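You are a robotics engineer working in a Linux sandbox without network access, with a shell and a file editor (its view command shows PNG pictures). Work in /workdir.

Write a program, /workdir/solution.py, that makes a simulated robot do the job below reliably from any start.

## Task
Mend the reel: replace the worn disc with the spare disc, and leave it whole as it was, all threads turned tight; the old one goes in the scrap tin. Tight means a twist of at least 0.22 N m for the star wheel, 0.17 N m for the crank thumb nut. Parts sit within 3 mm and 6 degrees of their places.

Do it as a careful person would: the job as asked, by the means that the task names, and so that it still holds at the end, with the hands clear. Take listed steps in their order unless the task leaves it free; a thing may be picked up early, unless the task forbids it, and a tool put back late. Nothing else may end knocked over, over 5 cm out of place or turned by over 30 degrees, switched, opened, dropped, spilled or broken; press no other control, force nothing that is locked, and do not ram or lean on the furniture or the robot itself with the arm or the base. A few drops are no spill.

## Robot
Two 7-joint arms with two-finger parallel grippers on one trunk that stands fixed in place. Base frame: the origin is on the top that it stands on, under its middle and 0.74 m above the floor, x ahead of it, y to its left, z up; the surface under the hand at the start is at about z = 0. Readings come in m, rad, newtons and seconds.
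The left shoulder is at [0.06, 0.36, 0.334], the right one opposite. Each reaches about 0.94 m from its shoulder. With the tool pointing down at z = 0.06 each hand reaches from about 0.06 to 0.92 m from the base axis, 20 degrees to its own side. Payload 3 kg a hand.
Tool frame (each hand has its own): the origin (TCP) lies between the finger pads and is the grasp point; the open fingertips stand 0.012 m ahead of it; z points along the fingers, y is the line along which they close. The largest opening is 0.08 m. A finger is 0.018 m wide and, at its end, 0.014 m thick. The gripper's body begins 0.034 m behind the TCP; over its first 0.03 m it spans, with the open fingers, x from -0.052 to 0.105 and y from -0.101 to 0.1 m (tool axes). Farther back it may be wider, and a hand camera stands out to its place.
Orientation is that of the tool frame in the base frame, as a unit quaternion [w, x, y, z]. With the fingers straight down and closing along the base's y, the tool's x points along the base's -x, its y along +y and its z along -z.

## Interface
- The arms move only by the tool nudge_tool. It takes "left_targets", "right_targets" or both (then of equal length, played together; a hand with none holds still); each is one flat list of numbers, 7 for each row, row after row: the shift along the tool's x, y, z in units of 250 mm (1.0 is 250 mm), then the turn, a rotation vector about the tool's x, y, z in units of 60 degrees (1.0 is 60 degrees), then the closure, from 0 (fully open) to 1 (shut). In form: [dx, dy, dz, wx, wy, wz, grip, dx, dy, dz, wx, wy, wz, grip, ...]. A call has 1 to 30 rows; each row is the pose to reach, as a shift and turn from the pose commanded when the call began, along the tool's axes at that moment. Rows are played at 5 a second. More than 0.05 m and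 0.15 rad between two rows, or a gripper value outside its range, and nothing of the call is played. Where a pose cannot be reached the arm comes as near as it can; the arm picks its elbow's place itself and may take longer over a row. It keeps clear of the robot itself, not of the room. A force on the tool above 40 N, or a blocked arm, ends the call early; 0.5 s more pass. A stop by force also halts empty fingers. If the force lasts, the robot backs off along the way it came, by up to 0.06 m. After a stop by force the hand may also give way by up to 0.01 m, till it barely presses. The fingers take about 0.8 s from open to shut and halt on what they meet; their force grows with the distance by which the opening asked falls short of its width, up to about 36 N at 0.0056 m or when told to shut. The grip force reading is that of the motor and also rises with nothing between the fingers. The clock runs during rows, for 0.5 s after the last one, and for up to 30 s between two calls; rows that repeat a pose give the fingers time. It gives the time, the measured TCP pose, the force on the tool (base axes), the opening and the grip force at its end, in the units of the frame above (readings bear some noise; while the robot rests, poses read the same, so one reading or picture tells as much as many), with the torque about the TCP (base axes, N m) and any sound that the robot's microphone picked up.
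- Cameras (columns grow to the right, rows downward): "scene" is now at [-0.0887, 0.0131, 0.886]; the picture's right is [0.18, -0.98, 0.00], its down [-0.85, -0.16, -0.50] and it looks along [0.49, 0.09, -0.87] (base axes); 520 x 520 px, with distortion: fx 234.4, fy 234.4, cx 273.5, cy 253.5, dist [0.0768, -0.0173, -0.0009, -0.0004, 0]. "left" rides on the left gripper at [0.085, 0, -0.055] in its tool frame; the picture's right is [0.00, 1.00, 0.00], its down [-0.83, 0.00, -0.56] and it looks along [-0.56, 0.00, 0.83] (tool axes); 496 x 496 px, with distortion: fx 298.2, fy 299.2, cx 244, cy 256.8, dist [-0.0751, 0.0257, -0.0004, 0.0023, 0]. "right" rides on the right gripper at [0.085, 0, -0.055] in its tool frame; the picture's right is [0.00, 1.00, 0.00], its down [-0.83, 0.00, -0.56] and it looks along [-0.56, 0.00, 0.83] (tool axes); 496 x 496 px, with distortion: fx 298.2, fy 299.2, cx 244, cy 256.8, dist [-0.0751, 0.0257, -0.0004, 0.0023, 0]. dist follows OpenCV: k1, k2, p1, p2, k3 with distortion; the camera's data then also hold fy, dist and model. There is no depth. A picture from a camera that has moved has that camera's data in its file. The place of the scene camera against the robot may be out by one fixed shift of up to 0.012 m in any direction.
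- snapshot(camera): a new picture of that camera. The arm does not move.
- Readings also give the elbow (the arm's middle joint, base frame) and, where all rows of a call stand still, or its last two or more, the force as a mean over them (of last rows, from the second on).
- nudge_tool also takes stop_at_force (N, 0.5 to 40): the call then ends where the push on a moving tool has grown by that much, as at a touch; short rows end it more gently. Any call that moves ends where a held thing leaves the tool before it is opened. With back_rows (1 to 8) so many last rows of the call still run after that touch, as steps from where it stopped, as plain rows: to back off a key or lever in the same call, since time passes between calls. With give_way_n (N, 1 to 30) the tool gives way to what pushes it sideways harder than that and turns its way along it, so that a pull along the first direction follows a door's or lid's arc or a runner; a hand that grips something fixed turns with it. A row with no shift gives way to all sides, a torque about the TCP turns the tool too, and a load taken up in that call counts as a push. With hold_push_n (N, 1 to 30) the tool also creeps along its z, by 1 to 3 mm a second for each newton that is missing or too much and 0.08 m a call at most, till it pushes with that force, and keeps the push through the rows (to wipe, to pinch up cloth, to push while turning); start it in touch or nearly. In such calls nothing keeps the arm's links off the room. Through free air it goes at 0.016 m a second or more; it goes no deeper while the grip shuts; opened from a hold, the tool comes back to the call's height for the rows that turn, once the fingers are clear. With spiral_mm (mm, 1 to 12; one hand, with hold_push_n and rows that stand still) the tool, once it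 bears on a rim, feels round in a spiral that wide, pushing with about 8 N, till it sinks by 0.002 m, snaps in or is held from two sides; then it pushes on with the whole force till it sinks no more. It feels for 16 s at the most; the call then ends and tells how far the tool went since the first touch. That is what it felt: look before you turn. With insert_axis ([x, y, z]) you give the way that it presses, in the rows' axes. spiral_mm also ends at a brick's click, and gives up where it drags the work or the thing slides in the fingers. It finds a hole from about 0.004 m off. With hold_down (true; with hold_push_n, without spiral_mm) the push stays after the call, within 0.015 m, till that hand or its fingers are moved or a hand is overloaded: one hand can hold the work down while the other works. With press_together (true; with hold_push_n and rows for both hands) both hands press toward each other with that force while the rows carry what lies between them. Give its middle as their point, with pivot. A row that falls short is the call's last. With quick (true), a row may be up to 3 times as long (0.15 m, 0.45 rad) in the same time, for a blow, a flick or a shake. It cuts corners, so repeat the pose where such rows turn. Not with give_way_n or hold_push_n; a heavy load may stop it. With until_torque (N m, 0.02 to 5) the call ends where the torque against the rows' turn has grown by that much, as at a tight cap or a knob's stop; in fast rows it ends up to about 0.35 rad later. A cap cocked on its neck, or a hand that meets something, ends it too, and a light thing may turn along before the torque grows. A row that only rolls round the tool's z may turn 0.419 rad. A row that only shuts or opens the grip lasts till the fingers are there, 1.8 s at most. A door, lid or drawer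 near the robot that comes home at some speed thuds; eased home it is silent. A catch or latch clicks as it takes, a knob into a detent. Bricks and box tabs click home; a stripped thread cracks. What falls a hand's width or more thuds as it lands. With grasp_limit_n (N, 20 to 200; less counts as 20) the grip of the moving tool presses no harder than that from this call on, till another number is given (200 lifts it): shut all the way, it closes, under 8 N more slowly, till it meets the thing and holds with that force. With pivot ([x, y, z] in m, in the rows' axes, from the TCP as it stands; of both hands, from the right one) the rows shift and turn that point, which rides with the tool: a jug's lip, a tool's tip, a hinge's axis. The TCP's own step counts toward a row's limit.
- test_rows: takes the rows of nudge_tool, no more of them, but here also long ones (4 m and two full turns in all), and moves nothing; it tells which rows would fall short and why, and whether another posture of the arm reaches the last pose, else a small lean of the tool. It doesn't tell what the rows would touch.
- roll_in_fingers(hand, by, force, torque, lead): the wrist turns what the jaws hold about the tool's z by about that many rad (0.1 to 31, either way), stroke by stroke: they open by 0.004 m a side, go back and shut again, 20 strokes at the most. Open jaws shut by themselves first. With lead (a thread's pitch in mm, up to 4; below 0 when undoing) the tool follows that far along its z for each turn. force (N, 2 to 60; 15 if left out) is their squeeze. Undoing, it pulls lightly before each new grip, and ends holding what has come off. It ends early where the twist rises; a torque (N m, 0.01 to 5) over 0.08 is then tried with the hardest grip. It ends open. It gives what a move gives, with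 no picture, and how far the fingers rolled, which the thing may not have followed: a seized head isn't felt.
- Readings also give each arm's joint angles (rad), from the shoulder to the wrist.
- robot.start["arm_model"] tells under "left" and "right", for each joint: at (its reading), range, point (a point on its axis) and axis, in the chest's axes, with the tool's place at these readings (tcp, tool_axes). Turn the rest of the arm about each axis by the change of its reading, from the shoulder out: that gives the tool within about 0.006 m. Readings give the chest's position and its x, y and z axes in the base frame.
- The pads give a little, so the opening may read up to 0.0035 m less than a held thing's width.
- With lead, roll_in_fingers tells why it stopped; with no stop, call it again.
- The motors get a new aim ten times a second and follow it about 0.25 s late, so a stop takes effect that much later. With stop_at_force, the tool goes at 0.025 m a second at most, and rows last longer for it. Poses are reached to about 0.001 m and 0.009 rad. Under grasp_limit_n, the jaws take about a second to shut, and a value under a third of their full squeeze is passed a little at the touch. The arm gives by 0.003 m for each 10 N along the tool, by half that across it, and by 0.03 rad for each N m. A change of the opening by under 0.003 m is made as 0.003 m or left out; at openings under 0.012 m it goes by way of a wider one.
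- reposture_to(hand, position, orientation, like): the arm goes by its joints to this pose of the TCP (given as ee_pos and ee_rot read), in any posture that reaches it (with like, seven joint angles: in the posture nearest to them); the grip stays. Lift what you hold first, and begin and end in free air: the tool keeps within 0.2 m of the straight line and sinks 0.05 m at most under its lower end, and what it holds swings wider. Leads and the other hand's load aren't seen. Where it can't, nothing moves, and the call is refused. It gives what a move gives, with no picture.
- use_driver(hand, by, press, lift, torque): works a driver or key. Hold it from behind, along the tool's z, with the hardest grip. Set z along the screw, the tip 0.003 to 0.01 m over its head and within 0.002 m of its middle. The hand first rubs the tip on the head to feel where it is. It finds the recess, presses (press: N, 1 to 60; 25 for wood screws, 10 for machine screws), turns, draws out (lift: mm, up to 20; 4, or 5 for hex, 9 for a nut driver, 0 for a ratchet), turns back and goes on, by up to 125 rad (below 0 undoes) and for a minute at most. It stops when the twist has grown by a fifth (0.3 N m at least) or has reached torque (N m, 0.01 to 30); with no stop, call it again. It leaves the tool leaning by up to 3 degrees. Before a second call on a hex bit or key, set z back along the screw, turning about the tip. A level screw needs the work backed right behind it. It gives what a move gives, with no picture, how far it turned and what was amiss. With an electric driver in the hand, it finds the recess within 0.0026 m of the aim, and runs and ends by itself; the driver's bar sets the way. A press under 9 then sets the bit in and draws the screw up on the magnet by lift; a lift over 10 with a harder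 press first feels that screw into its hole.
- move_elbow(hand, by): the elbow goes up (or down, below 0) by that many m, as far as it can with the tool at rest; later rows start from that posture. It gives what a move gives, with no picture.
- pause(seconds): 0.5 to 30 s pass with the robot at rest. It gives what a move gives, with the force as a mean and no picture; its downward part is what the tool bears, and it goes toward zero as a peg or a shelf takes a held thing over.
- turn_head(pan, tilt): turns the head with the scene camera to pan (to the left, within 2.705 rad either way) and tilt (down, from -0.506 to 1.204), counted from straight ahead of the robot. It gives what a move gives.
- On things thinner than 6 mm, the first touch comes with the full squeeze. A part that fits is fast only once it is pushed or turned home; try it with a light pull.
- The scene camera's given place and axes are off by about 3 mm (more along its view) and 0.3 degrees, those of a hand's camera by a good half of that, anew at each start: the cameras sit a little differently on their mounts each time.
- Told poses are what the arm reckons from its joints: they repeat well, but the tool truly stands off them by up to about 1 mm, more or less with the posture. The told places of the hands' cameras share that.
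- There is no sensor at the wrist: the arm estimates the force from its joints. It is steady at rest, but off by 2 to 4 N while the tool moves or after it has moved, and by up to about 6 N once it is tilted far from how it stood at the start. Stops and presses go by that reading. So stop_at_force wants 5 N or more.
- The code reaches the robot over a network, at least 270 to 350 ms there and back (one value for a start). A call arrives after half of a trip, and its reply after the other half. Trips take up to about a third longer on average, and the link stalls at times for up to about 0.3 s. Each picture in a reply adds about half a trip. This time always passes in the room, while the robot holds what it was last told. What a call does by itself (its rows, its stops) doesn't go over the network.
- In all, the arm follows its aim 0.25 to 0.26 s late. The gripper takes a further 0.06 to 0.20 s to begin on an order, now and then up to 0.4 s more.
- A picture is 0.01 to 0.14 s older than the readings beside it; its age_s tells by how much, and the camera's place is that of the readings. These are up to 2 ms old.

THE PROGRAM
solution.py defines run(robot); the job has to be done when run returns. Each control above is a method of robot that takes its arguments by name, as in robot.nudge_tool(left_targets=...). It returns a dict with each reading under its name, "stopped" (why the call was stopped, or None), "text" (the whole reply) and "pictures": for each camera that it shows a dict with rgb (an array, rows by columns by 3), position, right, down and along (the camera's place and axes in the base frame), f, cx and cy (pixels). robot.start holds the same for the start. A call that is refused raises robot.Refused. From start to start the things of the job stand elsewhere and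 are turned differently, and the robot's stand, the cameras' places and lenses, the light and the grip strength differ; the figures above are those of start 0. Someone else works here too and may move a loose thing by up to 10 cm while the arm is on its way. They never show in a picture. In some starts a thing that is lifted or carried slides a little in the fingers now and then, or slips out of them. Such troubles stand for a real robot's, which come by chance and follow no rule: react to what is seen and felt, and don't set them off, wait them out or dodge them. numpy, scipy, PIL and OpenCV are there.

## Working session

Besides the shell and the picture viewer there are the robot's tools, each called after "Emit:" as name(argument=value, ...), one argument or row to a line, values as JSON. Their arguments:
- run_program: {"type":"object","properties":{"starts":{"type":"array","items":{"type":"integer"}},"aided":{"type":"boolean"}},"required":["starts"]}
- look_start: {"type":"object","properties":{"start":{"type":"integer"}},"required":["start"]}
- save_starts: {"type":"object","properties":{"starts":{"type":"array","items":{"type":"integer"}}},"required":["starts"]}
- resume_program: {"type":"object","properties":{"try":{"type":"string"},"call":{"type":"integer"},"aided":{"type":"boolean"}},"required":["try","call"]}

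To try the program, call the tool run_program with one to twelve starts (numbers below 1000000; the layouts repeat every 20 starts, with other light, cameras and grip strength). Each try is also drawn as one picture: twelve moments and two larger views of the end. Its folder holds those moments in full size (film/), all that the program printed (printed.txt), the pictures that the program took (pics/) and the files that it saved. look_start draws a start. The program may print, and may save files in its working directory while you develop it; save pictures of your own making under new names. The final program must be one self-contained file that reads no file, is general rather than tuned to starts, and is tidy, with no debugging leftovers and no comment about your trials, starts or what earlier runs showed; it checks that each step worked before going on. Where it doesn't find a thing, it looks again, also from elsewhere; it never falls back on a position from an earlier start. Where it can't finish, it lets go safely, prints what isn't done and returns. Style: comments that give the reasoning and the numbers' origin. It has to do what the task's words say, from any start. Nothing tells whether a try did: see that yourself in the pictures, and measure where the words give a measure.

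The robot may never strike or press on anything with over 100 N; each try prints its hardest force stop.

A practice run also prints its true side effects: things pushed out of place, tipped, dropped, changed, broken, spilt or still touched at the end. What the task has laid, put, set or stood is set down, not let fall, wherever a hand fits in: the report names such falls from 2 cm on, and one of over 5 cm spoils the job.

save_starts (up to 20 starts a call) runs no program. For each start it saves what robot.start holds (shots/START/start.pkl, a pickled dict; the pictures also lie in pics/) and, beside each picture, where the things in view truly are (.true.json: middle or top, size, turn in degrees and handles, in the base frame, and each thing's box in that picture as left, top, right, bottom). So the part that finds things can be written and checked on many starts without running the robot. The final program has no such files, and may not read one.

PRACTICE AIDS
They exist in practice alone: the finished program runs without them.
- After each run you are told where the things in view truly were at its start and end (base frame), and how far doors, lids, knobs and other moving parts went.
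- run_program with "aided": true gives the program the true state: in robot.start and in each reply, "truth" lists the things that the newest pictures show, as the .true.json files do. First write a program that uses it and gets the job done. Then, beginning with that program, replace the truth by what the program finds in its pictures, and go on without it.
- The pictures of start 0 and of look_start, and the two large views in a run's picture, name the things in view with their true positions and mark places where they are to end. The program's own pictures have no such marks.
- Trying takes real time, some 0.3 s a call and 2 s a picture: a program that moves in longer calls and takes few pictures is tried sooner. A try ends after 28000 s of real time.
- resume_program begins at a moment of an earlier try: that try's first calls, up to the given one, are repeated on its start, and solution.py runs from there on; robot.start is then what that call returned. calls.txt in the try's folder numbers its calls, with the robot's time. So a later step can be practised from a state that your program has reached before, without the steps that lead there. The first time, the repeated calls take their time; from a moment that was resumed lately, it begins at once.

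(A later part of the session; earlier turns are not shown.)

```bash
cd /workdir; cat src/e_job.py
```

```text
# ---------------------------------------------------------------------------------------------
# The job

def lookouts(near):
    """Spots from over which the camera sees all that the arm can reach, the nearest first."""
    return sorted(grid((0.28, 0.8), (-0.24, 0.3), 0.24), key=lambda spot: np.linalg.norm(spot - near))


class Job:
    def __init__(self, robot):
        self.robot = robot
        self.arm = Arm(robot, 'right')
        self.bench = Bench(self.arm)
        self.places = self.bench.places
        self.missing = {}                   # things to search for, each with where to begin
        self.settled = []                   # parts that are where they are to end
        self.held = self.grip = None        # the part in the hand, and how it sits there
        self.tin_leans = list(ANY_LEAN)     # in the order in which to try them
        self.misses = Counter()             # failed tries in a row at picking each part up
        self.way = None                     # the latest approach
        self.passed = []                    # the swings so far; back along them is a way out of a corner
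        self.ceiling = HOVER                # where the hand came down from, and goes back up to
        self.star_yaw = None                # as it was found, and is to be left
        self.camera_shifts = []

    @property
    def shaft(self):
        return self.places[REEL].at

    def load(self):
        """Where the held part is."""
        p, axes = self.arm.measured()
        return Place(p + axes @ self.grip.anchor, heading_of(axes) + self.grip.twist)

    # Getting about

    def swing(self, way):
        """High over everything to above a pose; whether the robot can come down to it from there."""
        self.arm.rise(self.ceiling)
        self.arm.unwind()
        now = np.array(self.arm.read('joint angles'))
        if not self.bench.clear_swing(now, way.angles):
            detours = (via for via in self.bench.overlooks(way.above, 0.5) + self.passed[:-3:-1]
                       if self.bench.clear_swing(now, via.angles) and self.bench.clear_swing(via.angles, way.angles))
            via = next(detours, None)
            if via is None or not self.arm.swing(via.above, via.axes, via.angles):
                return False
            self.ceiling = via.above[2]
            self.passed.append(via)
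        if not self.arm.swing(way.above, way.axes, way.angles):
            return False
        self.ceiling = way.above[2]
        self.passed.append(way)
        return self.arm.can_follow(self.arm.line(way.p, 0.04))

    def glide(self, way):
        """The same by rows, low and level, as things should be carried."""
        arm, load = self.arm, np.zeros((0, 3))
        if self.held:
            load = (np.vstack([self.load().at, *bodies_of(self.held, self.load())]) - arm.p) @ arm.axes
        poses = self.bench.low_road(way, load, self.held.radius if self.held else 0)
        # A swing that was broken off may have left the hand leaning sideways, where no road begins.
        if not (poses and np.allclose(poses[0][1], arm.axes, atol=0.08)
                and arm.can_follow(poses + [(way.p, way.axes, arm.closure)])):
            return False
        self.ceiling = min(self.ceiling, way.above[2])
        arm.play(arm.line(poses[0][0], 0.04) + poses + poses[-1:])
        arm.swing(arm.p, arm.axes, np.array(arm.read('joint angles')))     # only ends the kept pose's drift
        self.ceiling = way.above[2]
        return True

    def untroubled_first(self, ways):
        troubled = []
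        for way in ways:
            if any(np.linalg.norm(way.p - bad.p) < 0.02 and way.axes[:, 1] @ bad.axes[:, 1] > 0.8
                   for bad in self.bench.troubled):
                troubled.append(way)
            else:
                yield way
        yield from troubled

    def go_over(self, ways):
        """Get to above the first of these poses that the robot can come down to; None if none."""
        ways, again = tee(islice(self.untroubled_first(ways), 10))
        rather, otherwise = (self.glide, self.swing) if self.held else (self.swing, self.glide)
        way = next(filter(rather, ways), None) or next(filter(otherwise, again), None)
        self.way = way or self.way
        return way

    def go_to_reel(self, part, grip, headings):
        way = self.go_over(self.bench.at_reel(part, grip, headings))
        if way is None:
            raise Trouble(f'the hand cannot get to the seat of the {part.name}')
        return way

    # Looking

    def look(self):
        """A picture from the hand. While the jaws are wide open it also tells how the camera sits."""
        picture = self.robot.snapshot(camera='right')['pictures']['right']
        hand = (*self.arm.measured(), self.arm.read('opening'))
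        if hand[2] > 0.078:
            shift = camera_shift(View(picture), *hand)
            if shift is not None:
                self.camera_shifts.append(shift)
        view = View(picture, hand[1] @ np.median(self.camera_shifts or [np.zeros(3)], axis=0))
        return view.without(body for piece in FINGER for body in on_both_fingers(piece, *hand))

    def look_from(self, ways):
        way = self.go_over(ways)
        if way is None:
            raise Trouble('the hand cannot get over the bench')
        if abs(way.p[2] - self.arm.p[2]) > MM:
            self.arm.move(way.p)
        return self.look()

    def look_down(self, at, height=0.48):
        """From 0.48 m the picture takes in 0.4 m all round."""
        return self.look_from(self.bench.overlooks(at, height))

    def look_at_shaft(self, headings):
        """With upright fingers over the shaft, the camera sees the stack at a slant."""
        way = self.go_to_reel(NUT, NUT.grip, headings)
        self.arm.move(np.r_[way.p[:2], 0.23])
        return self.look()

    def all_but(self, thing, view):
        """Blank out whatever may hide a thing that is on the bench or in the tin, or be taken for it."""
        others = {**self.places, self.held: self.load()} if self.held else self.places
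        return view.without(body for other, place in others.items() if other is not thing
                            for body in bodies_of(TIN_WALLS if other is TIN else other, place))

    def sight(self, thing, reach=0.012):
        """Check that a thing on the bench is about where it was, and note just where."""
        view, guess = self.look(), self.places[thing]
        # To a low camera, what is blanked out may stand behind the thing rather than before it.
        place = find(self.all_but(thing, view), thing, guess, reach, 15) or find(view, thing, guess, reach, 15, 0.35)
        if place is None:
            raise Trouble(f'the {thing.name} is not where it was')
        self.places[thing] = place
        return place

    def sight_on_shaft(self, part, turn=15):
        """Check that a part is on the shaft, from another side too if need be; its direction."""
        guess, aside = self.places[part], heading_of(self.arm.axes) + np.array([60, -60])
        place = (find(self.look(), part, guess, 2 * MM, turn)
                 or find(self.look_at_shaft(aside), part, guess, 2 * MM, turn))
        if place is None:
            raise Trouble(f'the {part.name} is not to be seen on the shaft')
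        return place.yaw

    def way_up(self, part, place):
        """From above, a part on its head looks much the same. At a slant the right model scores a
        third more, though the star's wrong one may lead by a tenth; the nut is told by its bore."""
        view = self.all_but(part, self.look_from(self.bench.slants(place.at) + self.bench.overlooks(place.at, 0.2)))
        if part is NUT:
            return UPTURNED[part] if find(view, NUT_BORE, place, 4 * MM, 0, 0.43) else part
        upright, on_head = (match(view, pose, place, 5 * MM, 5)[0] for pose in (part, UPTURNED[part]))
        return UPTURNED[part] if on_head > 1.17 * upright else part

    def search(self, thing, spots):
        """Look for a loose thing from over each spot in turn; a closer look has to bear it out."""
        far, near = (0.3, 0.2) if thing in SMALL else (0.48, 0.3)
        for spot in spots:
            rough = find_anywhere(self.all_but(thing, self.look_down(spot, far)), thing)
            fit = rough and likeliest(self.all_but(thing, self.look_down(rough.at, near)), thing, [rough.at],
                                      0.06 if thing is CRANK else 0.012, 0.33)
            if fit:
                pose, place = fit
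                if thing in UPTURNED and pose not in ON_SIDE:
                    pose = self.way_up(thing, place)
                self.places[pose] = place
                if thing is not TIN and self.bench.in_tin(pose):
                    place.at[2] = TIN_FLOOR
                return True
        return False

    def search_shaft(self, part):
        """A part that slips over the shaft slides down to its seat, its thread or a ledge."""
        view = self.look_at_shaft(ANY_HEADING)
        heights = [THREADS[part].start] if part in THREADS else np.arange(part.seat, STUD_TOP, 2 * MM)
        score, place = max((match(view, part, Place(self.shaft + z * UP), MM, 180) for z in heights),
                           key=itemgetter(0))
        if score > FOUND:
            z = place.at[2] if place.at[2] > heights[0] + 5 * MM else heights[0]
            self.places[part] = Place(self.shaft + z * UP, place.yaw)
        return score > FOUND

    def lose(self, thing):
        self.missing[thing.upright or thing] = self.places.pop(thing).at

    def take_stock(self):
        """Look over the loose things, and go after any that has slipped or that someone has moved."""
        loose = [thing for thing in self.places if thing not in (REEL, LEAFLET) and not self.bench.on_reel(thing)]
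        while loose:
            first, middle = loose[0], self.places[loose[0]].at
            view = self.look_down(middle, 0.44)
            for thing in [other for other in loose if np.linalg.norm(self.places[other].at - middle) < 0.25]:
                clear, known = self.all_but(thing, view), self.places[thing]
                place = find(clear, thing, known, 0.012, 15, 0.3)
                # Just where it was left, a fainter outline is proof enough.
                if place or find(clear, thing, known, 2 * MM, 3, 0.2):
                    self.places[thing] = place or known
                    loose.remove(thing)
            if first in loose:
                self.lose(first)
                loose.remove(first)
        for thing, near in list(self.missing.items()):
            over_shaft = np.linalg.norm((near - self.shaft)[:2]) < 0.03
            if not (self.search(thing, [near]) or over_shaft and self.search_shaft(thing)
                    or self.search(thing, lookouts(near))):
                raise Trouble(f'the {thing.name} is nowhere to be seen')
            del self.missing[thing]

    def scenes(self):
        """Pictures of the scene camera; the arm may hide things in one, so it moves between them."""
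        yield View(self.robot.start['pictures']['scene'])
        for spot in ((0.3, -0.35), (0.7, -0.35)):
            self.look_down(np.array(spot))
            yield View(self.robot.snapshot(camera='scene')['pictures']['scene'])

    def find_leaflet(self):
        """It is the one tall thing that the arm must keep off. The scene camera places it to 20 mm,
        and from 0.62 m up all of it is in the hand's picture."""
        rough = next(filter(None, (find_anywhere(scene, LEAFLET) for scene in self.scenes())), None)
        if rough:
            self.places[LEAFLET] = find(self.look_down(rough.at, 0.62), LEAFLET, rough, 0.03, 5, 0.38) or rough

    def find_reel(self):
        spots = list(tinted_spots(next(self.scenes()), REEL))
        views = (self.look_down(spot) for spot in spots + lookouts(spots[0]))
        reel = next(filter(None, (find_anywhere(view, REEL) for view in views)), None)
        if reel is None:
            raise Trouble('the reel is nowhere to be seen')
        self.places[REEL] = reel
        self.places.update({part: Place(reel.at + part.seat * UP, reel.yaw) for part in STACK})

    def find_shaft(self):
        """Two close looks at the nut and the crank, with opposite headings: what is left of the
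        camera's error then cancels."""
        seen, ways = [], self.bench.overlooks(self.shaft, 0.33)
        for heading in self.arm.easy_heading(self.shaft) + np.array([90, -90, 60, -120, 120, -60]):
            view = self.look_from(sorted(ways, key=lambda way: abs(wrap(heading_of(way.axes) - heading))))
            nut = find(view, NUT, self.places[NUT], 8 * MM, 0)
            crank = nut and find(view, CRANK, Place(nut.at + (CRANK.seat - NUT.seat) * UP), MM, 180)
            if crank:
                seen.append((nut.at * [1, 1, 0], spin(crank.yaw)[:, 0]))
            if len(seen) == 2:
                break
        else:
            raise Trouble('the nut and the crank are not to be seen on the reel')
        self.places[REEL].at, direction = np.mean(seen, axis=0)
        self.bench.crank_yaw = bearing(direction)
        self.places.update({part: Place(self.shaft + part.seat * UP, self.bench.crank_yaw) for part in STACK})

    def survey(self):
        self.look()
        self.find_leaflet()
        self.find_reel()
        self.find_shaft()
        self.missing = dict.fromkeys((TIN, SPARE), self.shaft - [0, 0.1, 0])
        self.take_stock()

    # Holding and letting go

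    def close_on(self, part, grip, z):
        """Shut the jaws on a part whose underside is at height z."""
        # The pads have a recess, so they may read up to 5 mm less on the same part.
        if not -5 * MM < self.arm.jaws(0) - grip.width < 2.5 * MM:
            self.arm.jaws(grip.opening)
            raise Trouble(f'the jaws did not close on the {part.name}')
        p, axes = self.arm.measured()
        self.held, self.grip = part, grip.shifted(axes.T @ UP * (z - (p + axes @ grip.anchor)[2]))

    def off_in_grip(self):
        """How far the camera sees the held part from where it is taken to be, in tool axes. Along
        their own line the jaws have centred it."""
        part, expected = self.held, self.load()
        seen = find(self.look(), part, expected, 6 * MM, 10, 0.2)    # the pads hide some of it
        if seen is None or part in (CRANK, STAR) and abs(seen.yaw - expected.yaw) > 5:
            raise Trouble(f'the {part.name} sits awry in the fingers')
        return self.arm.axes.T @ (seen.at - expected.at) * [1, 0, 1]

    def let_go(self, place=None, opening=None):
        self.places[self.held] = place or self.load()
        self.arm.jaws(opening or self.grip.opening)
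        self.held = None

    def lower(self, z):
        """Down until the load bears, which should be with its underside at z. Gives the rest of
        the way that was not made. A stop high up is tried twice, since noise can cause one."""
        for _ in range(2):
            self.arm.touch_down(self.arm.p[2] + z - self.load().at[2])
< truncated lines 296-399 >
...grip = self.bench.fitting(part)
        way = self.go_to_reel(part, grip, headings)
        self.arm.move(np.r_[way.p[:2], 0.22])
        self.arm.jaws(grip.opening)
        z = self.places[part].at[2]
        if not any(self.arm.feel(way.p[2] + z - part.seat, force) for force in (8, 6)):
            raise Trouble(f'the fingers met something over the {part.name}')
        self.close_on(part, grip, z)

    def lift_off(self):
        """Draw the held part up the shaft, feeling round wherever its bore catches on a ledge."""
        arm = self.arm
        top = arm.p[2] + STUD_TOP + 0.014 - self.load().at[2]
        self.places.pop(self.held, None)
        for _ in range(5):
            if arm.p[2] > top or arm.feel(top, 6):
                return
            arm.spiral(UP)
        raise Lost(f'the {self.held.name} sticks on the shaft')

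    def slide_on(self, z, slack):
        """Bring the held part down the shaft till its underside is at z, feeling round on each ledge."""
        for _ in range(5):
            if self.lower(z) < slack:
                return
            self.arm.spiral(-UP)
        raise Trouble(f'the {self.held.name} does not go down the shaft')

    def offer(self, headings):
        """Hold the part just over the shaft, and check that it has not slid in the fingers."""
        part = self.held
        way = self.go_to_reel(part, self.grip, headings)
        self.arm.move(way.p + (STUD_TOP + 0.014 - part.seat) * UP)
        if np.linalg.norm(self.off_in_grip()) > 2.5 * MM:
            raise Trouble(f'the {part.name} slid in the fingers')

    # Threads

    def stroke_middle(self, part):
        if part is NUT:
            return self.headings(CRANK)[0]
        return self.arm.easy_heading(self.shaft)

    def feel_axis(self):
        """Shut jaws centre on a threaded part, which tells where the shaft is along their line."""
        line = self.arm.measured()[1][:, 1] * [1, 1, 0]
        off = line @ (self.load().at - self.shaft)
        self.places[REEL].at = self.shaft + 0.2 * np.clip(off, -1.5 * MM, 1.5 * MM) * line

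    def regrip(self, part, back):
        """Open, roll back and shut again, on a part that the thread holds."""
        arm, z = self.arm, self.places[part].at[2]
        axes = hand_axes(heading_of(arm.axes) + back)
        p = self.shaft + z * UP - axes @ part.grip.anchor
        loose = 1 - part.grip.opening / 0.08
        self.held = None
        arm.play([(arm.p, arm.axes, loose)] + [(q, turned, loose) for q, turned, _ in arm.roll(back)]
                 + [(p, axes, loose)] * 2)
        self.close_on(part, part.grip, z)
        self.feel_axis()

    def turn(self, part, angle, **options):
        """Turn the held part on its thread (above 0 undoes it), following its climb."""
        arm, thread, z = self.arm, THREADS[part], self.places[part].at[2]
        halfway = heading_of(arm.axes) + angle / 2

        def height(turn):
            return np.clip(z + turn * (thread.start - part.seat) / thread.length, part.seat, thread.start)

        whole = arm.play(arm.orbit(self.shaft, angle, height(angle) - z), **options)
        made = angle / 2 + wrap(heading_of(arm.axes) - halfway)
        self.places[part] = Place(self.shaft + height(made) * UP, self.load().yaw)
        return whole

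    def turn_to_seat(self, part):
        thread = THREADS[part]
        return thread.length * (self.places[part].at[2] - part.seat) / (thread.start - part.seat)

    def comes_away(self):
        """A pull of 3 mm is 10 N on a thread that still holds, and the hand then hardly rises."""
        arm = self.arm
        low = np.r_[arm.p[:2], arm.measured()[0][2]]
        arm.play([(low + 3 * MM * UP, arm.axes, arm.closure)] * 2)
        free = arm.measured()[0][2] - low[2] > 1.6 * MM and arm.feel(low[2] + 7 * MM, 6)
        if not free:
            arm.play([(low, arm.axes, arm.closure)] * 2)
        return free

    def take_hold(self, part, heading):
        """Grip a part that is on its thread, about this heading."""
        if part is STAR:
            self.go_to_reel(part, part.grip, [heading])
            self.arm.move(np.r_[self.arm.p[:2], 0.22])
            heading += wrap(self.sight_on_shaft(part, 36) - part.grip.twist - heading, part.period)
        self.grip_on_reel(part, [heading])

    def unscrew(self, part):
        thread = THREADS[part]
        self.take_hold(part, self.stroke_middle(part) - thread.sweep / 2)
        if part is STAR and self.star_yaw is None:
            self.star_yaw = self.load().yaw
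        for _ in range(int(1.6 * thread.length / thread.sweep)):
            self.turn(part, thread.sweep)
            self.feel_axis()
            if self.turn_to_seat(part) > 0.7 * thread.length and self.comes_away():
                return
            self.regrip(part, -thread.sweep)
        raise Trouble(f'the {part.name} does not come off')

    def start_thread(self, part):
        """Lay the held part on its thread and give it a first stroke, till a pull finds it fast."""
        thread = THREADS[part]
        heading = self.stroke_middle(part) + thread.sweep / 2
        if part is STAR:    # it is tight 6 degrees past its seat, where its arms should point as they did
            heading += wrap(self.star_yaw + thread.length + 6 - self.grip.twist - heading, part.period)
        for _ in range(4):
            self.offer([heading])
            self.slide_on(thread.start, 1.5 * MM)
            self.arm.move(self.arm.p - MM * UP)     # about 3 N, to let the thread bite
            self.places[part] = Place(self.shaft + thread.start * UP)
            self.turn(part, -thread.sweep)
            if not self.comes_away():
                return
            self.lift_off()
        raise Trouble(f'the thread does not take the {part.name}')

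    def nip_up(self, part):
        """Small steps, read at rest, till the twist is well over what is asked or the pads slip.
        At the seat it grows by 0.025 N m a degree or more."""
        readings = [self.arm.read('torque')[2]]
        for _ in range(12):
            self.turn(part, -3)
            readings.append(self.arm.read('torque')[2])
            if np.mean(readings[-2:]) > readings[0] + THREADS[part].tight + 0.1:
                return

    def released_twist(self, part):
        """The torque reading drifts by 0.1 N m and more as the arm moves, but hardly at rest. So
        the twist is what it drops by when only the jaws open; that errs by about 0.07 N m."""
        loaded = self.arm.read('torque')[2]
        self.arm.jaws(part.grip.opening)
        return loaded - self.arm.read('torque')[2]

    def tighten(self, part):
        """Whole strokes till just before the seat, then short ones till the twist is there."""
        thread, twists = THREADS[part], []
        first = self.stroke_middle(part) + thread.sweep / 2
        for _ in range(int(thread.length / thread.sweep) + 14):
            back = wrap(first - heading_of(self.arm.axes) - 120) + 120
            self.regrip(part, back - wrap(back, part.period) if part.period else back)
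            free = min(self.turn_to_seat(part) - 15, thread.sweep)
            if free < 6:
                self.nip_up(part)
            elif self.turn(part, -free, until_torque=0.5):
                continue
            twists.append(self.released_twist(part))
            # One measure must pass the mark by far; several in a row, each after more turning, by less.
            if np.cumsum(np.array(twists[::-1]) - thread.tight).max() > 0.3:
                break
        else:
            raise Trouble(f'the {part.name} does not get tight')
        if self.places[part].at[2] > part.seat + 2 * MM:
            raise Trouble(f'the {part.name} binds above its seat')
        print(f'The {part.name} is tight at {max(twists):.2f} N m.')

    # The steps

    def headings(self, part):
        return [self.bench.crank_yaw - self.bench.fitting(part).twist] if part is CRANK else range(0, 360, 15)

    def remove(self, part):
        if part in THREADS:
            self.unscrew(part)
        else:
            self.grip_on_reel(part, self.headings(part))
        self.lift_off()
        self.off_in_grip()
        if part is not WORN:
            self.set_down(self.bench.fitting(part))

    def scrap(self, part):
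        """Lay the disc in the tin. If the hand has no room there, take the disc with another lean."""
        if not self.bench.in_tin(part):
            if not self.held:
                grips = map(part.grip.varied, self.tin_leans)
                self.pick_up(part, (grip for grip in grips if any(self.bench.into_tin(grip))))
            way = self.go_over(self.bench.into_tin(self.grip))
            if way is None:
                self.tin_leans.sort(key=lambda tilt: tilt == self.grip.tilt)
                self.set_down(part.grip.varied(0))
                return
            self.lay_in_tin(way)
        if self.bench.in_tin(part):
            del self.places[part]
            self.settled.append(part)

    def lay_in_tin(self, way):
        """The way leaves the rim only 4 mm, so it is planned anew if the tin is 3 mm off."""
        part, planned = self.held, self.places[TIN].at
        self.arm.move(way.p + 0.06 * UP)
        off = self.sight(TIN).at - planned
        if np.linalg.norm(off) > 3 * MM:
            return
        self.arm.move(way.p + off + 0.045 * UP)
        self.sight(TIN, 4 * MM)
        self.arm.feel(way.p[2] - MM)
        if self.load().at[2] > TIN_FLOOR + 0.016:
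            raise Trouble('the hand met something over the tin')
        self.let_go(Place(self.load().at * [1, 1, 0] + TIN_FLOOR * UP), TIN_OPENING)
        self.arm.feel(self.arm.p[2] + 0.05)
        self.sight(TIN)
        self.sight(part, 0.03)

    def fit(self, part):
        if not self.bench.on_reel(part):
            self.get(part)
            if part in THREADS:
                self.start_thread(part)
        elif part in THREADS:
            self.take_hold(part, self.stroke_middle(part) - THREADS[part].sweep / 2)
        else:
            self.grip_on_reel(part, self.headings(part))
            self.lift_off()
        if part in THREADS:
            self.tighten(part)
        else:
            self.offer(self.headings(part))
            # A part may have slid down in the fingers unseen. Only the crank has a ledge so near its seat.
            self.slide_on(part.seat, (3 if part is CRANK else 9) * MM)
        self.let_go(Place(self.shaft + part.seat * UP, self.load().yaw))
        self.arm.feel(0.22, 8)
        self.sight_on_shaft(part)
        # The task allows the crank 6 degrees, and the camera errs by under 1. The nut can drag it.
        if part in (CRANK, NUT) and abs(wrap(self.sight_on_shaft(CRANK) - self.bench.crank_yaw)) > 5:
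            self.settled = [other for other in self.settled if other is not CRANK]
            raise Trouble('the crank has turned out of its place')
        self.settled.append(part)

    def check_tin(self):
        """Someone may have moved the tin since the disc went in."""
        self.take_stock()
        middle = self.places[TIN].at + TIN_FLOOR * UP
        if not find(self.look_down(middle, 0.3), WORN, Place(middle), 0.03, 0):
            self.settled.remove(WORN)
            self.missing[WORN] = middle
            raise Trouble('the worn disc is not in the tin')

    def next_step(self):
        """What is to do next follows from where the parts are; None when all of them are settled."""
        for lying in FALLEN:
            if lying in self.places:
                return self.stand_up, lying
        due = next((part for part in REBUILD if part not in self.settled), None)
        for part in STACK:
            if self.bench.on_reel(part) and part is not due and part not in self.settled:
                return self.remove, part
        if WORN not in self.settled:
            return self.scrap, WORN
        return due and (self.fit, due)

    # When a step has gone wrong

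    def get_clear(self, trouble):
        """Back the hand off. A part stays where it stands by itself; any other comes along."""
        arm, held = self.arm, self.held
        if held and (isinstance(trouble, Lost) or arm.read('opening') < self.grip.width / 2):
            self.let_go()
            self.lose(held)
        elif held in self.places:
            self.let_go(self.places[held])
        elif held and np.linalg.norm((self.load().at - self.shaft)[:2]) < 0.01:
            self.lift_off()
        elif not held and arm.closure == 1:
            arm.jaws(min(arm.read('opening') + 0.012, 0.08))
        arm.feel(max(arm.p[2], min(arm.p[2] + 0.06, self.ceiling)), 12)

    def recover(self, trouble):
        """Get back to an empty hand, with the place of every thing known. The next try comes from
        another side, unless a slip was all."""
        if self.way and not isinstance(trouble, Lost):
            self.bench.troubled.append(self.way)
        self.get_clear(trouble)
        if self.held:
            self.set_down(WORN.grip.varied(0) if self.held is WORN else self.bench.fitting(self.held))
        self.take_stock()

    def mend(self):
        """The job has 15 to 17 steps; any one of them may go wrong nine times."""
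        trouble, todo, setbacks = None, None, Counter()
        for _ in range(100):
            try:
                if trouble:
                    self.recover(trouble)
                if self.bench.crank_yaw is None:
                    self.survey()
                trouble, todo = None, self.next_step()
                if todo is None:
                    self.check_tin()
                    return
                step, part = todo
                step(part)
            except (Trouble, self.robot.Refused) as setback:
                trouble = setback
                setbacks[todo] += 1
                if setbacks[todo] > 9:
                    raise
                print(f'Setback: {trouble}')
        raise Trouble('the steps lead nowhere')

    def give_up(self, trouble):
        """Set down what the hand holds, or failing that let go of it where it is."""
        try:
            self.get_clear(trouble)
            if self.held:
                self.set_down(self.grip)
        except (Trouble, self.robot.Refused):
            if self.held:
                self.lower(0.0)
                self.let_go()

    def carry_out(self):
        try:
            # The left hand waits before its shoulder, over everything.
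            Arm(self.robot, 'left').move(np.array([0.30, 0.50, 0.45]))
            self.mend()
            print('The reel is mended, and the worn disc is in the tin.')
        except (Trouble, self.robot.Refused) as trouble:
            left = [part.name for part in (WORN, *REBUILD) if part not in self.settled]
            print(f'Stopped, as {trouble}. Not in place: {", ".join(left) or "nothing"}.')
            self.give_up(trouble)
        self.arm.rise(self.ceiling)


def run(robot):
    Job(robot).carry_out()
```

```bash
cd /workdir; sed -n 290,402p src/e_job.py
```

```text
    def lower(self, z):
        """Down until the load bears, which should be with its underside at z. Gives the rest of
        the way that was not made. A stop high up is tried twice, since noise can cause one."""
        for _ in range(2):
            self.arm.touch_down(self.arm.p[2] + z - self.load().at[2])
            short = self.load().at[2] - z
            if short < 3 * MM:
                break
        return short

    def set_down(self, retake):
        """Stand the held part on the bench, where the grip `retake` can get it again."""
        part = self.held
        way = self.go_over(self.bench.parkings(part, self.grip, retake))
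        if way is None:
            raise Trouble(f'there is no room for the {part.name}')
        self.arm.move(way.p + 0.045 * UP)
        if abs(self.lower(0.0)) > 8 * MM:
            raise Trouble(f'something is in the way of the {part.name}')
        place = self.load()
        self.let_go(Place(place.at * [1, 1, 0], place.yaw))
        self.arm.move(self.arm.p + 0.05 * UP)
        self.sight(part)

    def pick_up(self, part, grips):
        """Take a part from the bench with the first of these grips that has room, and tell which.
        If none has, or two tries have failed, the part is hemmed in."""
        self.misses[part] += 1
        for grip in grips if self.misses[part] % 3 else ():
            way = self.go_over(self.bench.on_bench(part, grip))
            if way:
                break
        else:
            self.draw_out(part)
            raise Trouble(f'the {part.name} had to be drawn into the open')
        arm, heading = self.arm, heading_of(way.axes)
        arm.jaws(grip.opening)
        arm.move(way.p + 0.05 * UP)     # still over any loose thing, wherever it may have been moved
        try:
            place = self.sight(part)
        except Trouble:
            if self.misses[part] > 1:
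                self.lay_flat(part, grip, way)
            raise
        if part.period:
            heading += wrap(place.yaw - grip.twist - heading, part.period)
        axes = hand_axes(heading, grip.tilt)
        p = place.at - axes @ grip.anchor
        arm.steer(p + 0.035 * UP, axes)
        if not arm.feel(p[2]):
            if arm.p[2] > p[2] + 3 * MM:
                raise Trouble(f'the fingers met something over the {part.name}')
            arm.move(arm.p + MM * UP)
        self.sight(part, 4 * MM)
        self.close_on(part, grip, place.at[2])
        # The aim and the look at the grip each err by 0.5 mm, so up to there their mean is best.
        off = self.off_in_grip()
        self.grip = self.grip.shifted(off - np.clip(off / 2, -0.5 * MM, 0.5 * MM))
        del self.places[part], self.misses[part]
        arm.move(arm.p + 0.04 * UP)
        return grip

    def lay_flat(self, part, grip, way):
        """A part that fits its outline only from above is propped on something. Take it as it is."""
        self.arm.feel(way.p[2], step=1.5 * MM)
        self.close_on(part, grip, self.places[part].at[2])
        del self.places[part], self.misses[part]
        self.arm.move(self.arm.p + 0.04 * UP)
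        self.set_down(self.bench.fitting(part))

    def get(self, part):
        """Have a part in the hand with the grip that it needs. Where that has no room, another one
        first moves it into the open."""
        needed = self.bench.fitting(part)
        if self.pick_up(part, [needed, *part.other_grips()]) is not needed:
            self.set_down(needed)
            self.pick_up(part, [needed])

    def stand_up(self, lying):
        """Put a fallen part down nearly upright; it tips onto its foot by itself."""
        self.get(lying)
        way = self.go_over(self.bench.parkings(lying, lying.release, lying.release))
        if way is None:
            raise Trouble(f'there is no room to stand up the {lying.upright.name}')
        self.arm.move(way.p + 0.05 * UP)
        self.arm.feel(way.p[2] - 2 * MM)
        self.let_go()
        self.lose(lying)
        self.arm.feel(self.arm.p[2] + 0.05, 8)
        self.take_stock()

    def draw_out(self, part):
        """Put the shut fingers on a part that they cannot get round, and draw it into the open."""
        arm, shift = self.arm, self.bench.way_out(part)
        way = self.go_over(self.bench.touches(self.places[part].at, shift))
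        if way is None:
            raise Trouble(f'the hand cannot get at the {part.name}')
        arm.jaws(0)
        arm.move(way.p + 0.05 * UP)
        if not arm.feel(way.p[2] - 0.016, step=1.5 * MM):
            arm.push(-UP, arm.line(arm.p + shift, 3 * MM), stop_at_force=15)
        self.lose(part)
        arm.feel(arm.p[2] + 0.05, 15)
        arm.jaws(0.08)

    # On the shaft

    def grip_on_reel(self, part, headings):
        grip = self.bench.fitting(part)
        way = self.go_to_reel(part, grip, headings)
        self.arm.move(np.r_[way.p[:2], 0.22])
        self.arm.jaws(grip.opening)
```

```bash
cd /workdir; cat src/a_head.py src/b_arm.py
```

```text
"""Mend the trolling reel: swap the worn drag disc for the spare and build the reel up again.

The stack on the shaft is, from the top: thumb nut, crank, star wheel, sleeve, cover, pressure
plate, worn disc. The right hand takes these off one by one and stands them on the bench, lays the
worn disc in the tin, and puts the spare disc and the others back in reverse order.

Lengths are in m and angles in degrees, except in the outline models, which are drawn in mm.
"""
from collections import Counter
from copy import copy
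from dataclasses import dataclass, replace
from functools import cached_property
from itertools import islice, tee
from operator import itemgetter

import cv2
import numpy as np
from scipy.spatial.transform import Rotation

MM = 0.001
UP = np.array([0.0, 0.0, 1.0])


class Trouble(Exception):
    """A step did not work; the text says which."""


class Lost(Trouble):
    """The part in the hand has left the fingers, or is stuck where they must leave it."""


def spin(angle):
    """Rotation about the vertical, counter-clockwise from above."""
    return Rotation.from_euler('z', angle, degrees=True).as_matrix()


def wrap(angle, period=360.0):
    return (angle + period / 2) % period - period / 2


def bearing(v):
    return float(np.degrees(np.arctan2(v[1], v[0])))


def hand_axes(heading, tilt=0.0):
    """Tool axes with the camera on the side `heading`, the fingers leaning `tilt` that way."""
    lean = Rotation.from_euler('y', tilt, degrees=True).as_matrix()
    return spin(heading) @ np.diag([1.0, -1.0, -1.0]) @ lean


def heading_of(axes):
    return bearing(axes[:, 1]) + 90.0


def tilt_of(axes):
    return float(np.degrees(np.arcsin(axes[2, 0])))


def circle(x, y, radius, count=24):
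    a = np.arange(count) * 2 * np.pi / count
    return np.c_[x + radius * np.cos(a), y + radius * np.sin(a)]


def box(x0, x1, y0, y1):
    return np.array([[x0, y0], [x1, y0], [x1, y1], [x0, y1]], float)


# ---------------------------------------------------------------------------------------------
# The things. Sizes and heights are measured on the reel; its frame has the origin on the bench
# under the shaft, x toward the crank's knob and y toward the black foot.

STUD_TOP = 0.176    # tip of the shaft
HOVER = 0.34        # for swings: the leaflet's 0.265, the fingers, and 0.05 that a swing may sink
TIN_FLOOR = 0.004
TIN_OPENING = 0.054
PADS = np.array([0.0, 0.0, 0.003])        # their middle, in tool axes
CAMERA = np.array([0.085, 0.0, -0.055])
ANY_HEADING = range(0, 360, 30)
# The palm would meet the tip of the shaft before upright fingers reach the lowest four parts.
# Leaning this much it passes the shaft by 20 mm and still clears the bench.
LEAN = 45.0
BACK_LEAN = -25.0   # the other way round, this leaves the camera 11 mm over the bench
ANY_LEAN = (0, 15, 30, -12, BACK_LEAN, LEAN)
# Upright pads reach 9 mm below their middle and leaning ones 12.8 mm. Each grip leaves 1 to 3 mm to
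# whatever the part rests on.
LEANING_PADS = 0.0138
MID_REACH = np.array([0.45, -0.15, 0.0])    # where the right hand can turn and lean most freely


@dataclass(frozen=True, eq=False)
class Grip:
    """How the hand holds a part."""
    at: tuple               # the point of the part that is midway between the pads
    width: float            # what the jaws read on it
    opening: float          # jaws while passing it
    tilt: float = 0.0       # lean of the hand
    twist: float = 0.0      # the part's direction less the hand's heading

    @property
    def anchor(self):
        """The middle of the part's underside, in tool axes."""
        return PADS - hand_axes(-self.twist, self.tilt).T @ self.at

    def shifted(self, off):
        """The same with the part this far from there, in tool axes."""
        return replace(self, at=self.at - hand_axes(-self.twist, self.tilt) @ off)

    def varied(self, tilt, turn=0.0):
        """The same with another lean, or from another side."""
        x, y, z = self.at
        return replace(self, at=(x, y, max(z, LEANING_PADS) if tilt else z), tilt=tilt, twist=self.twist + turn)


@dataclass(frozen=True, eq=False)
class Thing:
    name: str
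    solids: list            # (footprint in mm, top in mm), for keeping clear of it
    seat: float = 0.0       # height of its underside on the reel
    grip: Grip = None       # the one that it needs there
    period: float = 0.0     # it looks the same after this turn; 0 for round things
    upright: object = None  # if this is a part that has fallen over: the part as it should stand,
    release: Grip = None    # and how to let go of it so that it does

    @property
    def radius(self):
        return max(np.linalg.norm(outline, axis=1).max() for outline, _ in self.solids) * MM

    def other_grips(self):
        """Grips that will do just to move it. The crank's knob would be in the way of a leaning palm."""
        turns = {0: [0], 180: [0, 90]}.get(self.period, [0, 180])
        return [self.grip.varied(tilt, turn) for tilt in ([0] if self is CRANK else ANY_LEAN) for turn in turns]


def round_solid(radius, top):
    return [(circle(0, 0, radius), top)]


DISC_GRIP = Grip((0, 0, LEANING_PADS), 0.045, 0.060, LEAN)
NUT = Thing('thumb nut', round_solid(13, 16), 0.169, Grip((0, 0, 0.012), 0.024, 0.033))
CRANK = Thing('crank', [(box(-41, 66, -11, 11), 23), (circle(55, 0, 11), 38)], 0.161,
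              Grip((0, 0, 0.0105), 0.022, 0.036), period=360)
# One pad takes an arm's tip (28 mm out) and the other sits in the notch opposite (18 mm out).
# That grip locks by its shape, whereas a grip on two tips slides off under torque.
STAR = Thing('star wheel', round_solid(29, 11), 0.149, Grip((0.0044, 0, 0.0105), 0.045, 0.076, twist=-90), period=72)
SLEEVE = Thing('sleeve', round_solid(9, 16), 0.133, Grip((0, 0, 0.012), 0.017, 0.032))
COVER = Thing('cover', round_solid(28, 36), 0.097, Grip((0, 0, 0.015), 0.055, 0.070, LEAN))
PLATE = Thing('pressure plate', round_solid(23, 16), 0.105, DISC_GRIP)
WORN = Thing('worn disc', round_solid(23, 9), 0.096, DISC_GRIP)
SPARE = Thing('spare disc', round_solid(23, 9), 0.096, DISC_GRIP)
STACK = (NUT, CRANK, STAR, SLEEVE, COVER, PLATE, WORN)
REBUILD = (SPARE, PLATE, COVER, SLEEVE, STAR, CRANK, NUT)
SMALL = (NUT, SLEEVE)


@dataclass(frozen=True)
class Thread:
    start: float    # height of the part's underside where the thread takes it
    length: float   # turn from there to the seat; both threads are right-handed
    sweep: float    # turn of one stroke
    tight: float    # twist that the task asks for, N m


# Round the nut the fingers have 36 degrees either way between the crank's knob and counterweight.
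# The star's stroke is three of its five arms, so that every grip is the same.
THREADS = {NUT: Thread(0.174, 1915, 72, 0.17), STAR: Thread(0.157, 2170, 216, 0.22)}

REEL = Thing('reel', [(box(-75, 75, -45, 117), 14), (circle(0, 18, 54), 89),
                      (box(-45, 45, 60, 100), 92), (circle(0, 0, 26), 96), (circle(0, 0, 6), 176)],
             period=360)
TIN = Thing('scrap tin', [(box(x0, x1, y0, y1), 28) for x0, x1, y0, y1 in (
    (-55, 55, -45, -42), (-55, 55, 42, 45), (-55, -52, -45, 45), (52, 55, -45, 45))], period=180)
# The leaflet is an A3 sheet that leans back on a prop: 193 mm deep, its top edge 265 mm high.
LEAFLET = Thing('leaflet', [(box(-212, 212, y, 98), min(268, 2 * (y + 108))) for y in range(-98, 36, 7)],
                period=360)


@dataclass
class Place:
    """Where a thing is: the middle of its underside, and its direction."""
    at: np.ndarray
    yaw: float = 0.0


# ---------------------------------------------------------------------------------------------
# Moving the arm

class Arm:
    """One arm. Rows count from the pose last commanded, which the robot does not tell, and under
    load that is not the measured one; so it is kept here, as `p` and `axes`."""

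    def __init__(self, robot, side):
        self.robot, self.side, self.reply = robot, side, robot.start
        self.p, self.axes = self.measured()
        self.closure = 0.0
        model = robot.start['arm_model'][side]
        chest = np.array(robot.start['chest position'])
        self.rest = np.array(model['at'])
        self.limits = np.array(model['range'])
        self.joints = np.array(model['point']) + chest
        self.hinges = np.array(model['axis']) / np.linalg.norm(model['axis'], axis=1)[:, None]
        self.rest_tcp = np.array(model['tcp']) + chest
        self.rest_axes = Rotation.from_matrix(np.array(model['tool_axes']).T).as_matrix()

    def read(self, name):
        return self.reply[f'{self.side}_{name}']

    def measured(self):
        w, x, y, z = self.read('ee_rot')
        return np.array(self.read('ee_pos')), Rotation.from_quat([x, y, z, w]).as_matrix()

    def catch_up(self):
        """After a stop, the robot goes on from the measured pose."""
        self.p, self.axes = self.measured()
        if 'left the tool' in (self.reply['stopped'] or ''):
            raise Lost('a part slipped out of the fingers')

    def forward(self, angles):
        """TCP, tool axes, and a point on and the direction of each joint's axis."""
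        turn, shift, points, hinges = np.eye(3), np.zeros(3), [], []
        for joint, hinge, angle in zip(self.joints, self.hinges, angles - self.rest):
            points.append(turn @ joint + shift)
            hinges.append(turn @ hinge)
            step = cv2.Rodrigues(hinges[-1] * angle)[0]
            turn, shift = step @ turn, step @ (shift - points[-1]) + points[-1]
        return turn @ self.rest_tcp + shift, turn @ self.rest_axes, np.array(points), np.array(hinges)

    def easy_heading(self, p):
        """The heading at which the last joint is in the middle of its range."""
        return bearing(p - self.joints[0]) + 225.0

    def winding(self, p, axes):
        """The heading, counted such that a turn from one to another keeps the last joint in range."""
        return self.easy_heading(p) + wrap(heading_of(axes) - self.easy_heading(p))

    def posture(self, p, axes, angles=None):
        """Elbow-up joint angles for a pose, 0.15 rad inside their limits; None if there are none."""
        low, high = self.limits[:, 0] + 0.15, self.limits[:, 1] - 0.15
        if angles is None:
            roll = self.limits[6].mean() - np.radians(wrap(heading_of(axes) - self.easy_heading(p)))
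            angles = np.array([np.radians(bearing(p - self.joints[0])), 0.1, 0, 2.1, 0, 1.0, roll])
        for step in range(40):
            tcp, now, points, hinges = self.forward(angles)
            miss = np.r_[p - tcp, 0.3 * cv2.Rodrigues(axes @ now.T)[0].ravel()]
            jacobian = np.r_[np.cross(hinges, tcp - points).T, 0.3 * hinges.T]
            inverse = jacobian.T @ np.linalg.inv(jacobian @ jacobian.T + 1e-4 * np.eye(6))
            change = inverse @ miss
            if step < 28:
                # The spare freedom keeps the elbow over the arm and the joints off their limits.
                wish = 0.5 * (np.maximum(0, low + 0.3 - angles) - np.maximum(0, angles - high + 0.3))
                wish[2] -= 0.3 * angles[2]
                change += wish - inverse @ jacobian @ wish
            angles = np.clip(angles + change * min(1, 0.4 / (np.abs(change).max() + 1e-9)), low, high)
        # Nothing is known of the room beside the robot, so the arm stays within its stand's width.
        inside = points[:, 1].min() > self.joints[0, 1] - 0.09
        return angles if inside and np.linalg.norm(miss) < 0.5 * MM else None

    def rows(self, poses):
        rows, last = [], np.zeros(3)
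        for p, axes, closure in poses:
            turn = Rotation.from_matrix(self.axes.T @ axes).as_rotvec()
            if np.linalg.norm(turn - last) > np.pi:     # past half a turn, go on the same way round
                turn *= 1 - 2 * np.pi / np.linalg.norm(turn)
            rows += np.r_[self.axes.T @ (p - self.p) / 0.25, turn / (np.pi / 3), closure].tolist()
            last = turn
        return rows

    def play(self, poses, **options):
        """Go through (TCP, axes, closure) poses; False if one of the options ended that early."""
        for first in range(0, len(poses), 30):
            batch = poses[first:first + 30]
            self.reply = self.robot.nudge_tool(**{f'{self.side}_targets': self.rows(batch)}, **options)
            goal, axes, self.closure = batch[-1]
            stop = self.reply['stopped']
            if not stop:
                self.p, self.axes = goal, axes
                if np.linalg.norm(self.measured()[0] - goal) > 0.008:
                    self.catch_up()
                    raise Trouble('the arm fell short of a pose')
                continue
            if "row's line" in stop:
                way = (goal - self.p) / (np.linalg.norm(goal - self.p) + 1e-9)
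                self.p = self.p + way * (way @ (self.measured()[0] - self.p))
            else:
                self.catch_up()
            if not options or 'limit' in stop or 'blocked' in stop:
                raise Trouble(f'the arm was {stop}')
            return False
        return True

    def line(self, p, step, start=None):
        start = self.p if start is None else start
        count = max(1, int(np.ceil(np.linalg.norm(p - start) / step)))
        return [(point, self.axes, self.closure) for point in np.linspace(start, p, count + 1)[1:]]

    def move(self, p):
        """Straight through free air. The arm lags by a row, so the last one is given twice."""
        poses = self.line(p, 0.04)
        self.play(poses + poses[-1:])

    def steer(self, p, axes):
        """A short move with a turn about the vertical."""
        turn = wrap(heading_of(axes) - heading_of(self.axes))
        count = int(max(abs(turn) / 8, np.linalg.norm(p - self.p) / 0.04)) + 1
        poses = [(self.p + (p - self.p) * i / count, spin(turn * i / count) @ self.axes, self.closure)
                 for i in range(1, count + 1)]
        self.play(poses + poses[-1:])

    def feel(self, z, force=5.0, step=4 * MM):
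        """Straight up or down to height z; False if something was met on the way."""
        return self.play(self.line(np.r_[self.p[:2], z], step), stop_at_force=force)

    def touch_down(self, z):
        """The same down to where something should bear. At 20 mm a second that would be a knock of
        40 N, so from 5 mm over it to 5 mm under it the hand goes at a third of that."""
        near = np.r_[self.p[:2], min(z + 5 * MM, self.p[2])]
        self.play(self.line(near, 4 * MM) + self.line(np.r_[near[:2], z - 5 * MM], 1.5 * MM, near), stop_at_force=5)

    def push(self, way, poses, **options):
        """Go through these poses while pushing lightly up or down."""
        self.reply = self.robot.nudge_tool(**{f'{self.side}_targets': self.rows(poses[:30])}, **options,
                                           hold_push_n=6, insert_axis=(self.axes.T @ way).tolist())
        self.catch_up()

    def spiral(self, way):
        """Feel round on a ledge till the held part gets past it."""
        self.push(way, [(self.p, self.axes, self.closure)] * 2, spiral_mm=3)

    def rise(self, z):
        if self.p[2] < z - MM:
            self.move(np.r_[self.p[:2], z])

    def jaws(self, opening):
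        self.play([(self.p, self.axes, 1 - opening / 0.08)])
        return self.read('opening')

    def swing(self, p, axes, angles, halvings=2):
        """To a pose by the joints. This also ends any drift of the elbow and of the kept pose. Where
        the robot refuses a wide swing, the same way is gone in shorter legs."""
        x, y, z, w = Rotation.from_matrix(axes).as_quat().tolist()
        try:
            self.reply = self.robot.reposture_to(
                hand=self.side, position=p.tolist(), orientation=[w, x, y, z], like=angles.tolist())
        except self.robot.Refused:
            half = (self.read('joint angles') + angles) / 2
            return (halvings > 0 and self.swing(*self.forward(half)[:2], half, halvings - 1)
                    and self.swing(p, axes, angles, halvings - 1))
        if self.reply['stopped'] or np.linalg.norm(self.measured()[0] - p) > 0.005:
            self.catch_up()
            return False
        self.p, self.axes = p, axes
        return True

    def unwind(self):
        """Rows that turn the hand wind the upper arm round, so that an even swing from there would dip
        far. High over everything, the robot may find its own way back to the usual posture."""
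        if abs(self.read('joint angles')[2]) > 1 and self.p[2] > HOVER - MM:
            usual = self.posture(self.p, self.axes)
            if usual is not None:
                self.swing(self.p, self.axes, usual, halvings=0)

    def can_follow(self, poses):
        """Whether these poses are clear of the robot's own body and limits; it tests 30 at most."""
        rows = self.rows(poses[:-1:len(poses) // 30 + 1] + poses[-1:])
        return 'every row is in reach' in self.robot.test_rows(**{f'{self.side}_targets': rows})['text']

    def roll(self, angle):
        """Round the tool's own upright axis, where rows may be 24 degrees."""
        count = int(np.ceil(abs(angle) / 23))
        return [(self.p, spin(angle * i / count) @ self.axes, self.closure) for i in range(1, count + 1)]

    def orbit(self, centre, angle, climb):
        """Round an upright thread through `centre`; rows that also shift may turn 8.6 degrees."""
        poses = []
        for a in np.linspace(0, angle, int(np.ceil(abs(angle) / 8)) + 1)[1:]:
            p = centre + spin(a) @ (self.p - centre) + UP * climb * a / angle
            poses.append((p, spin(a) @ self.axes, self.closure))
        return poses
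```

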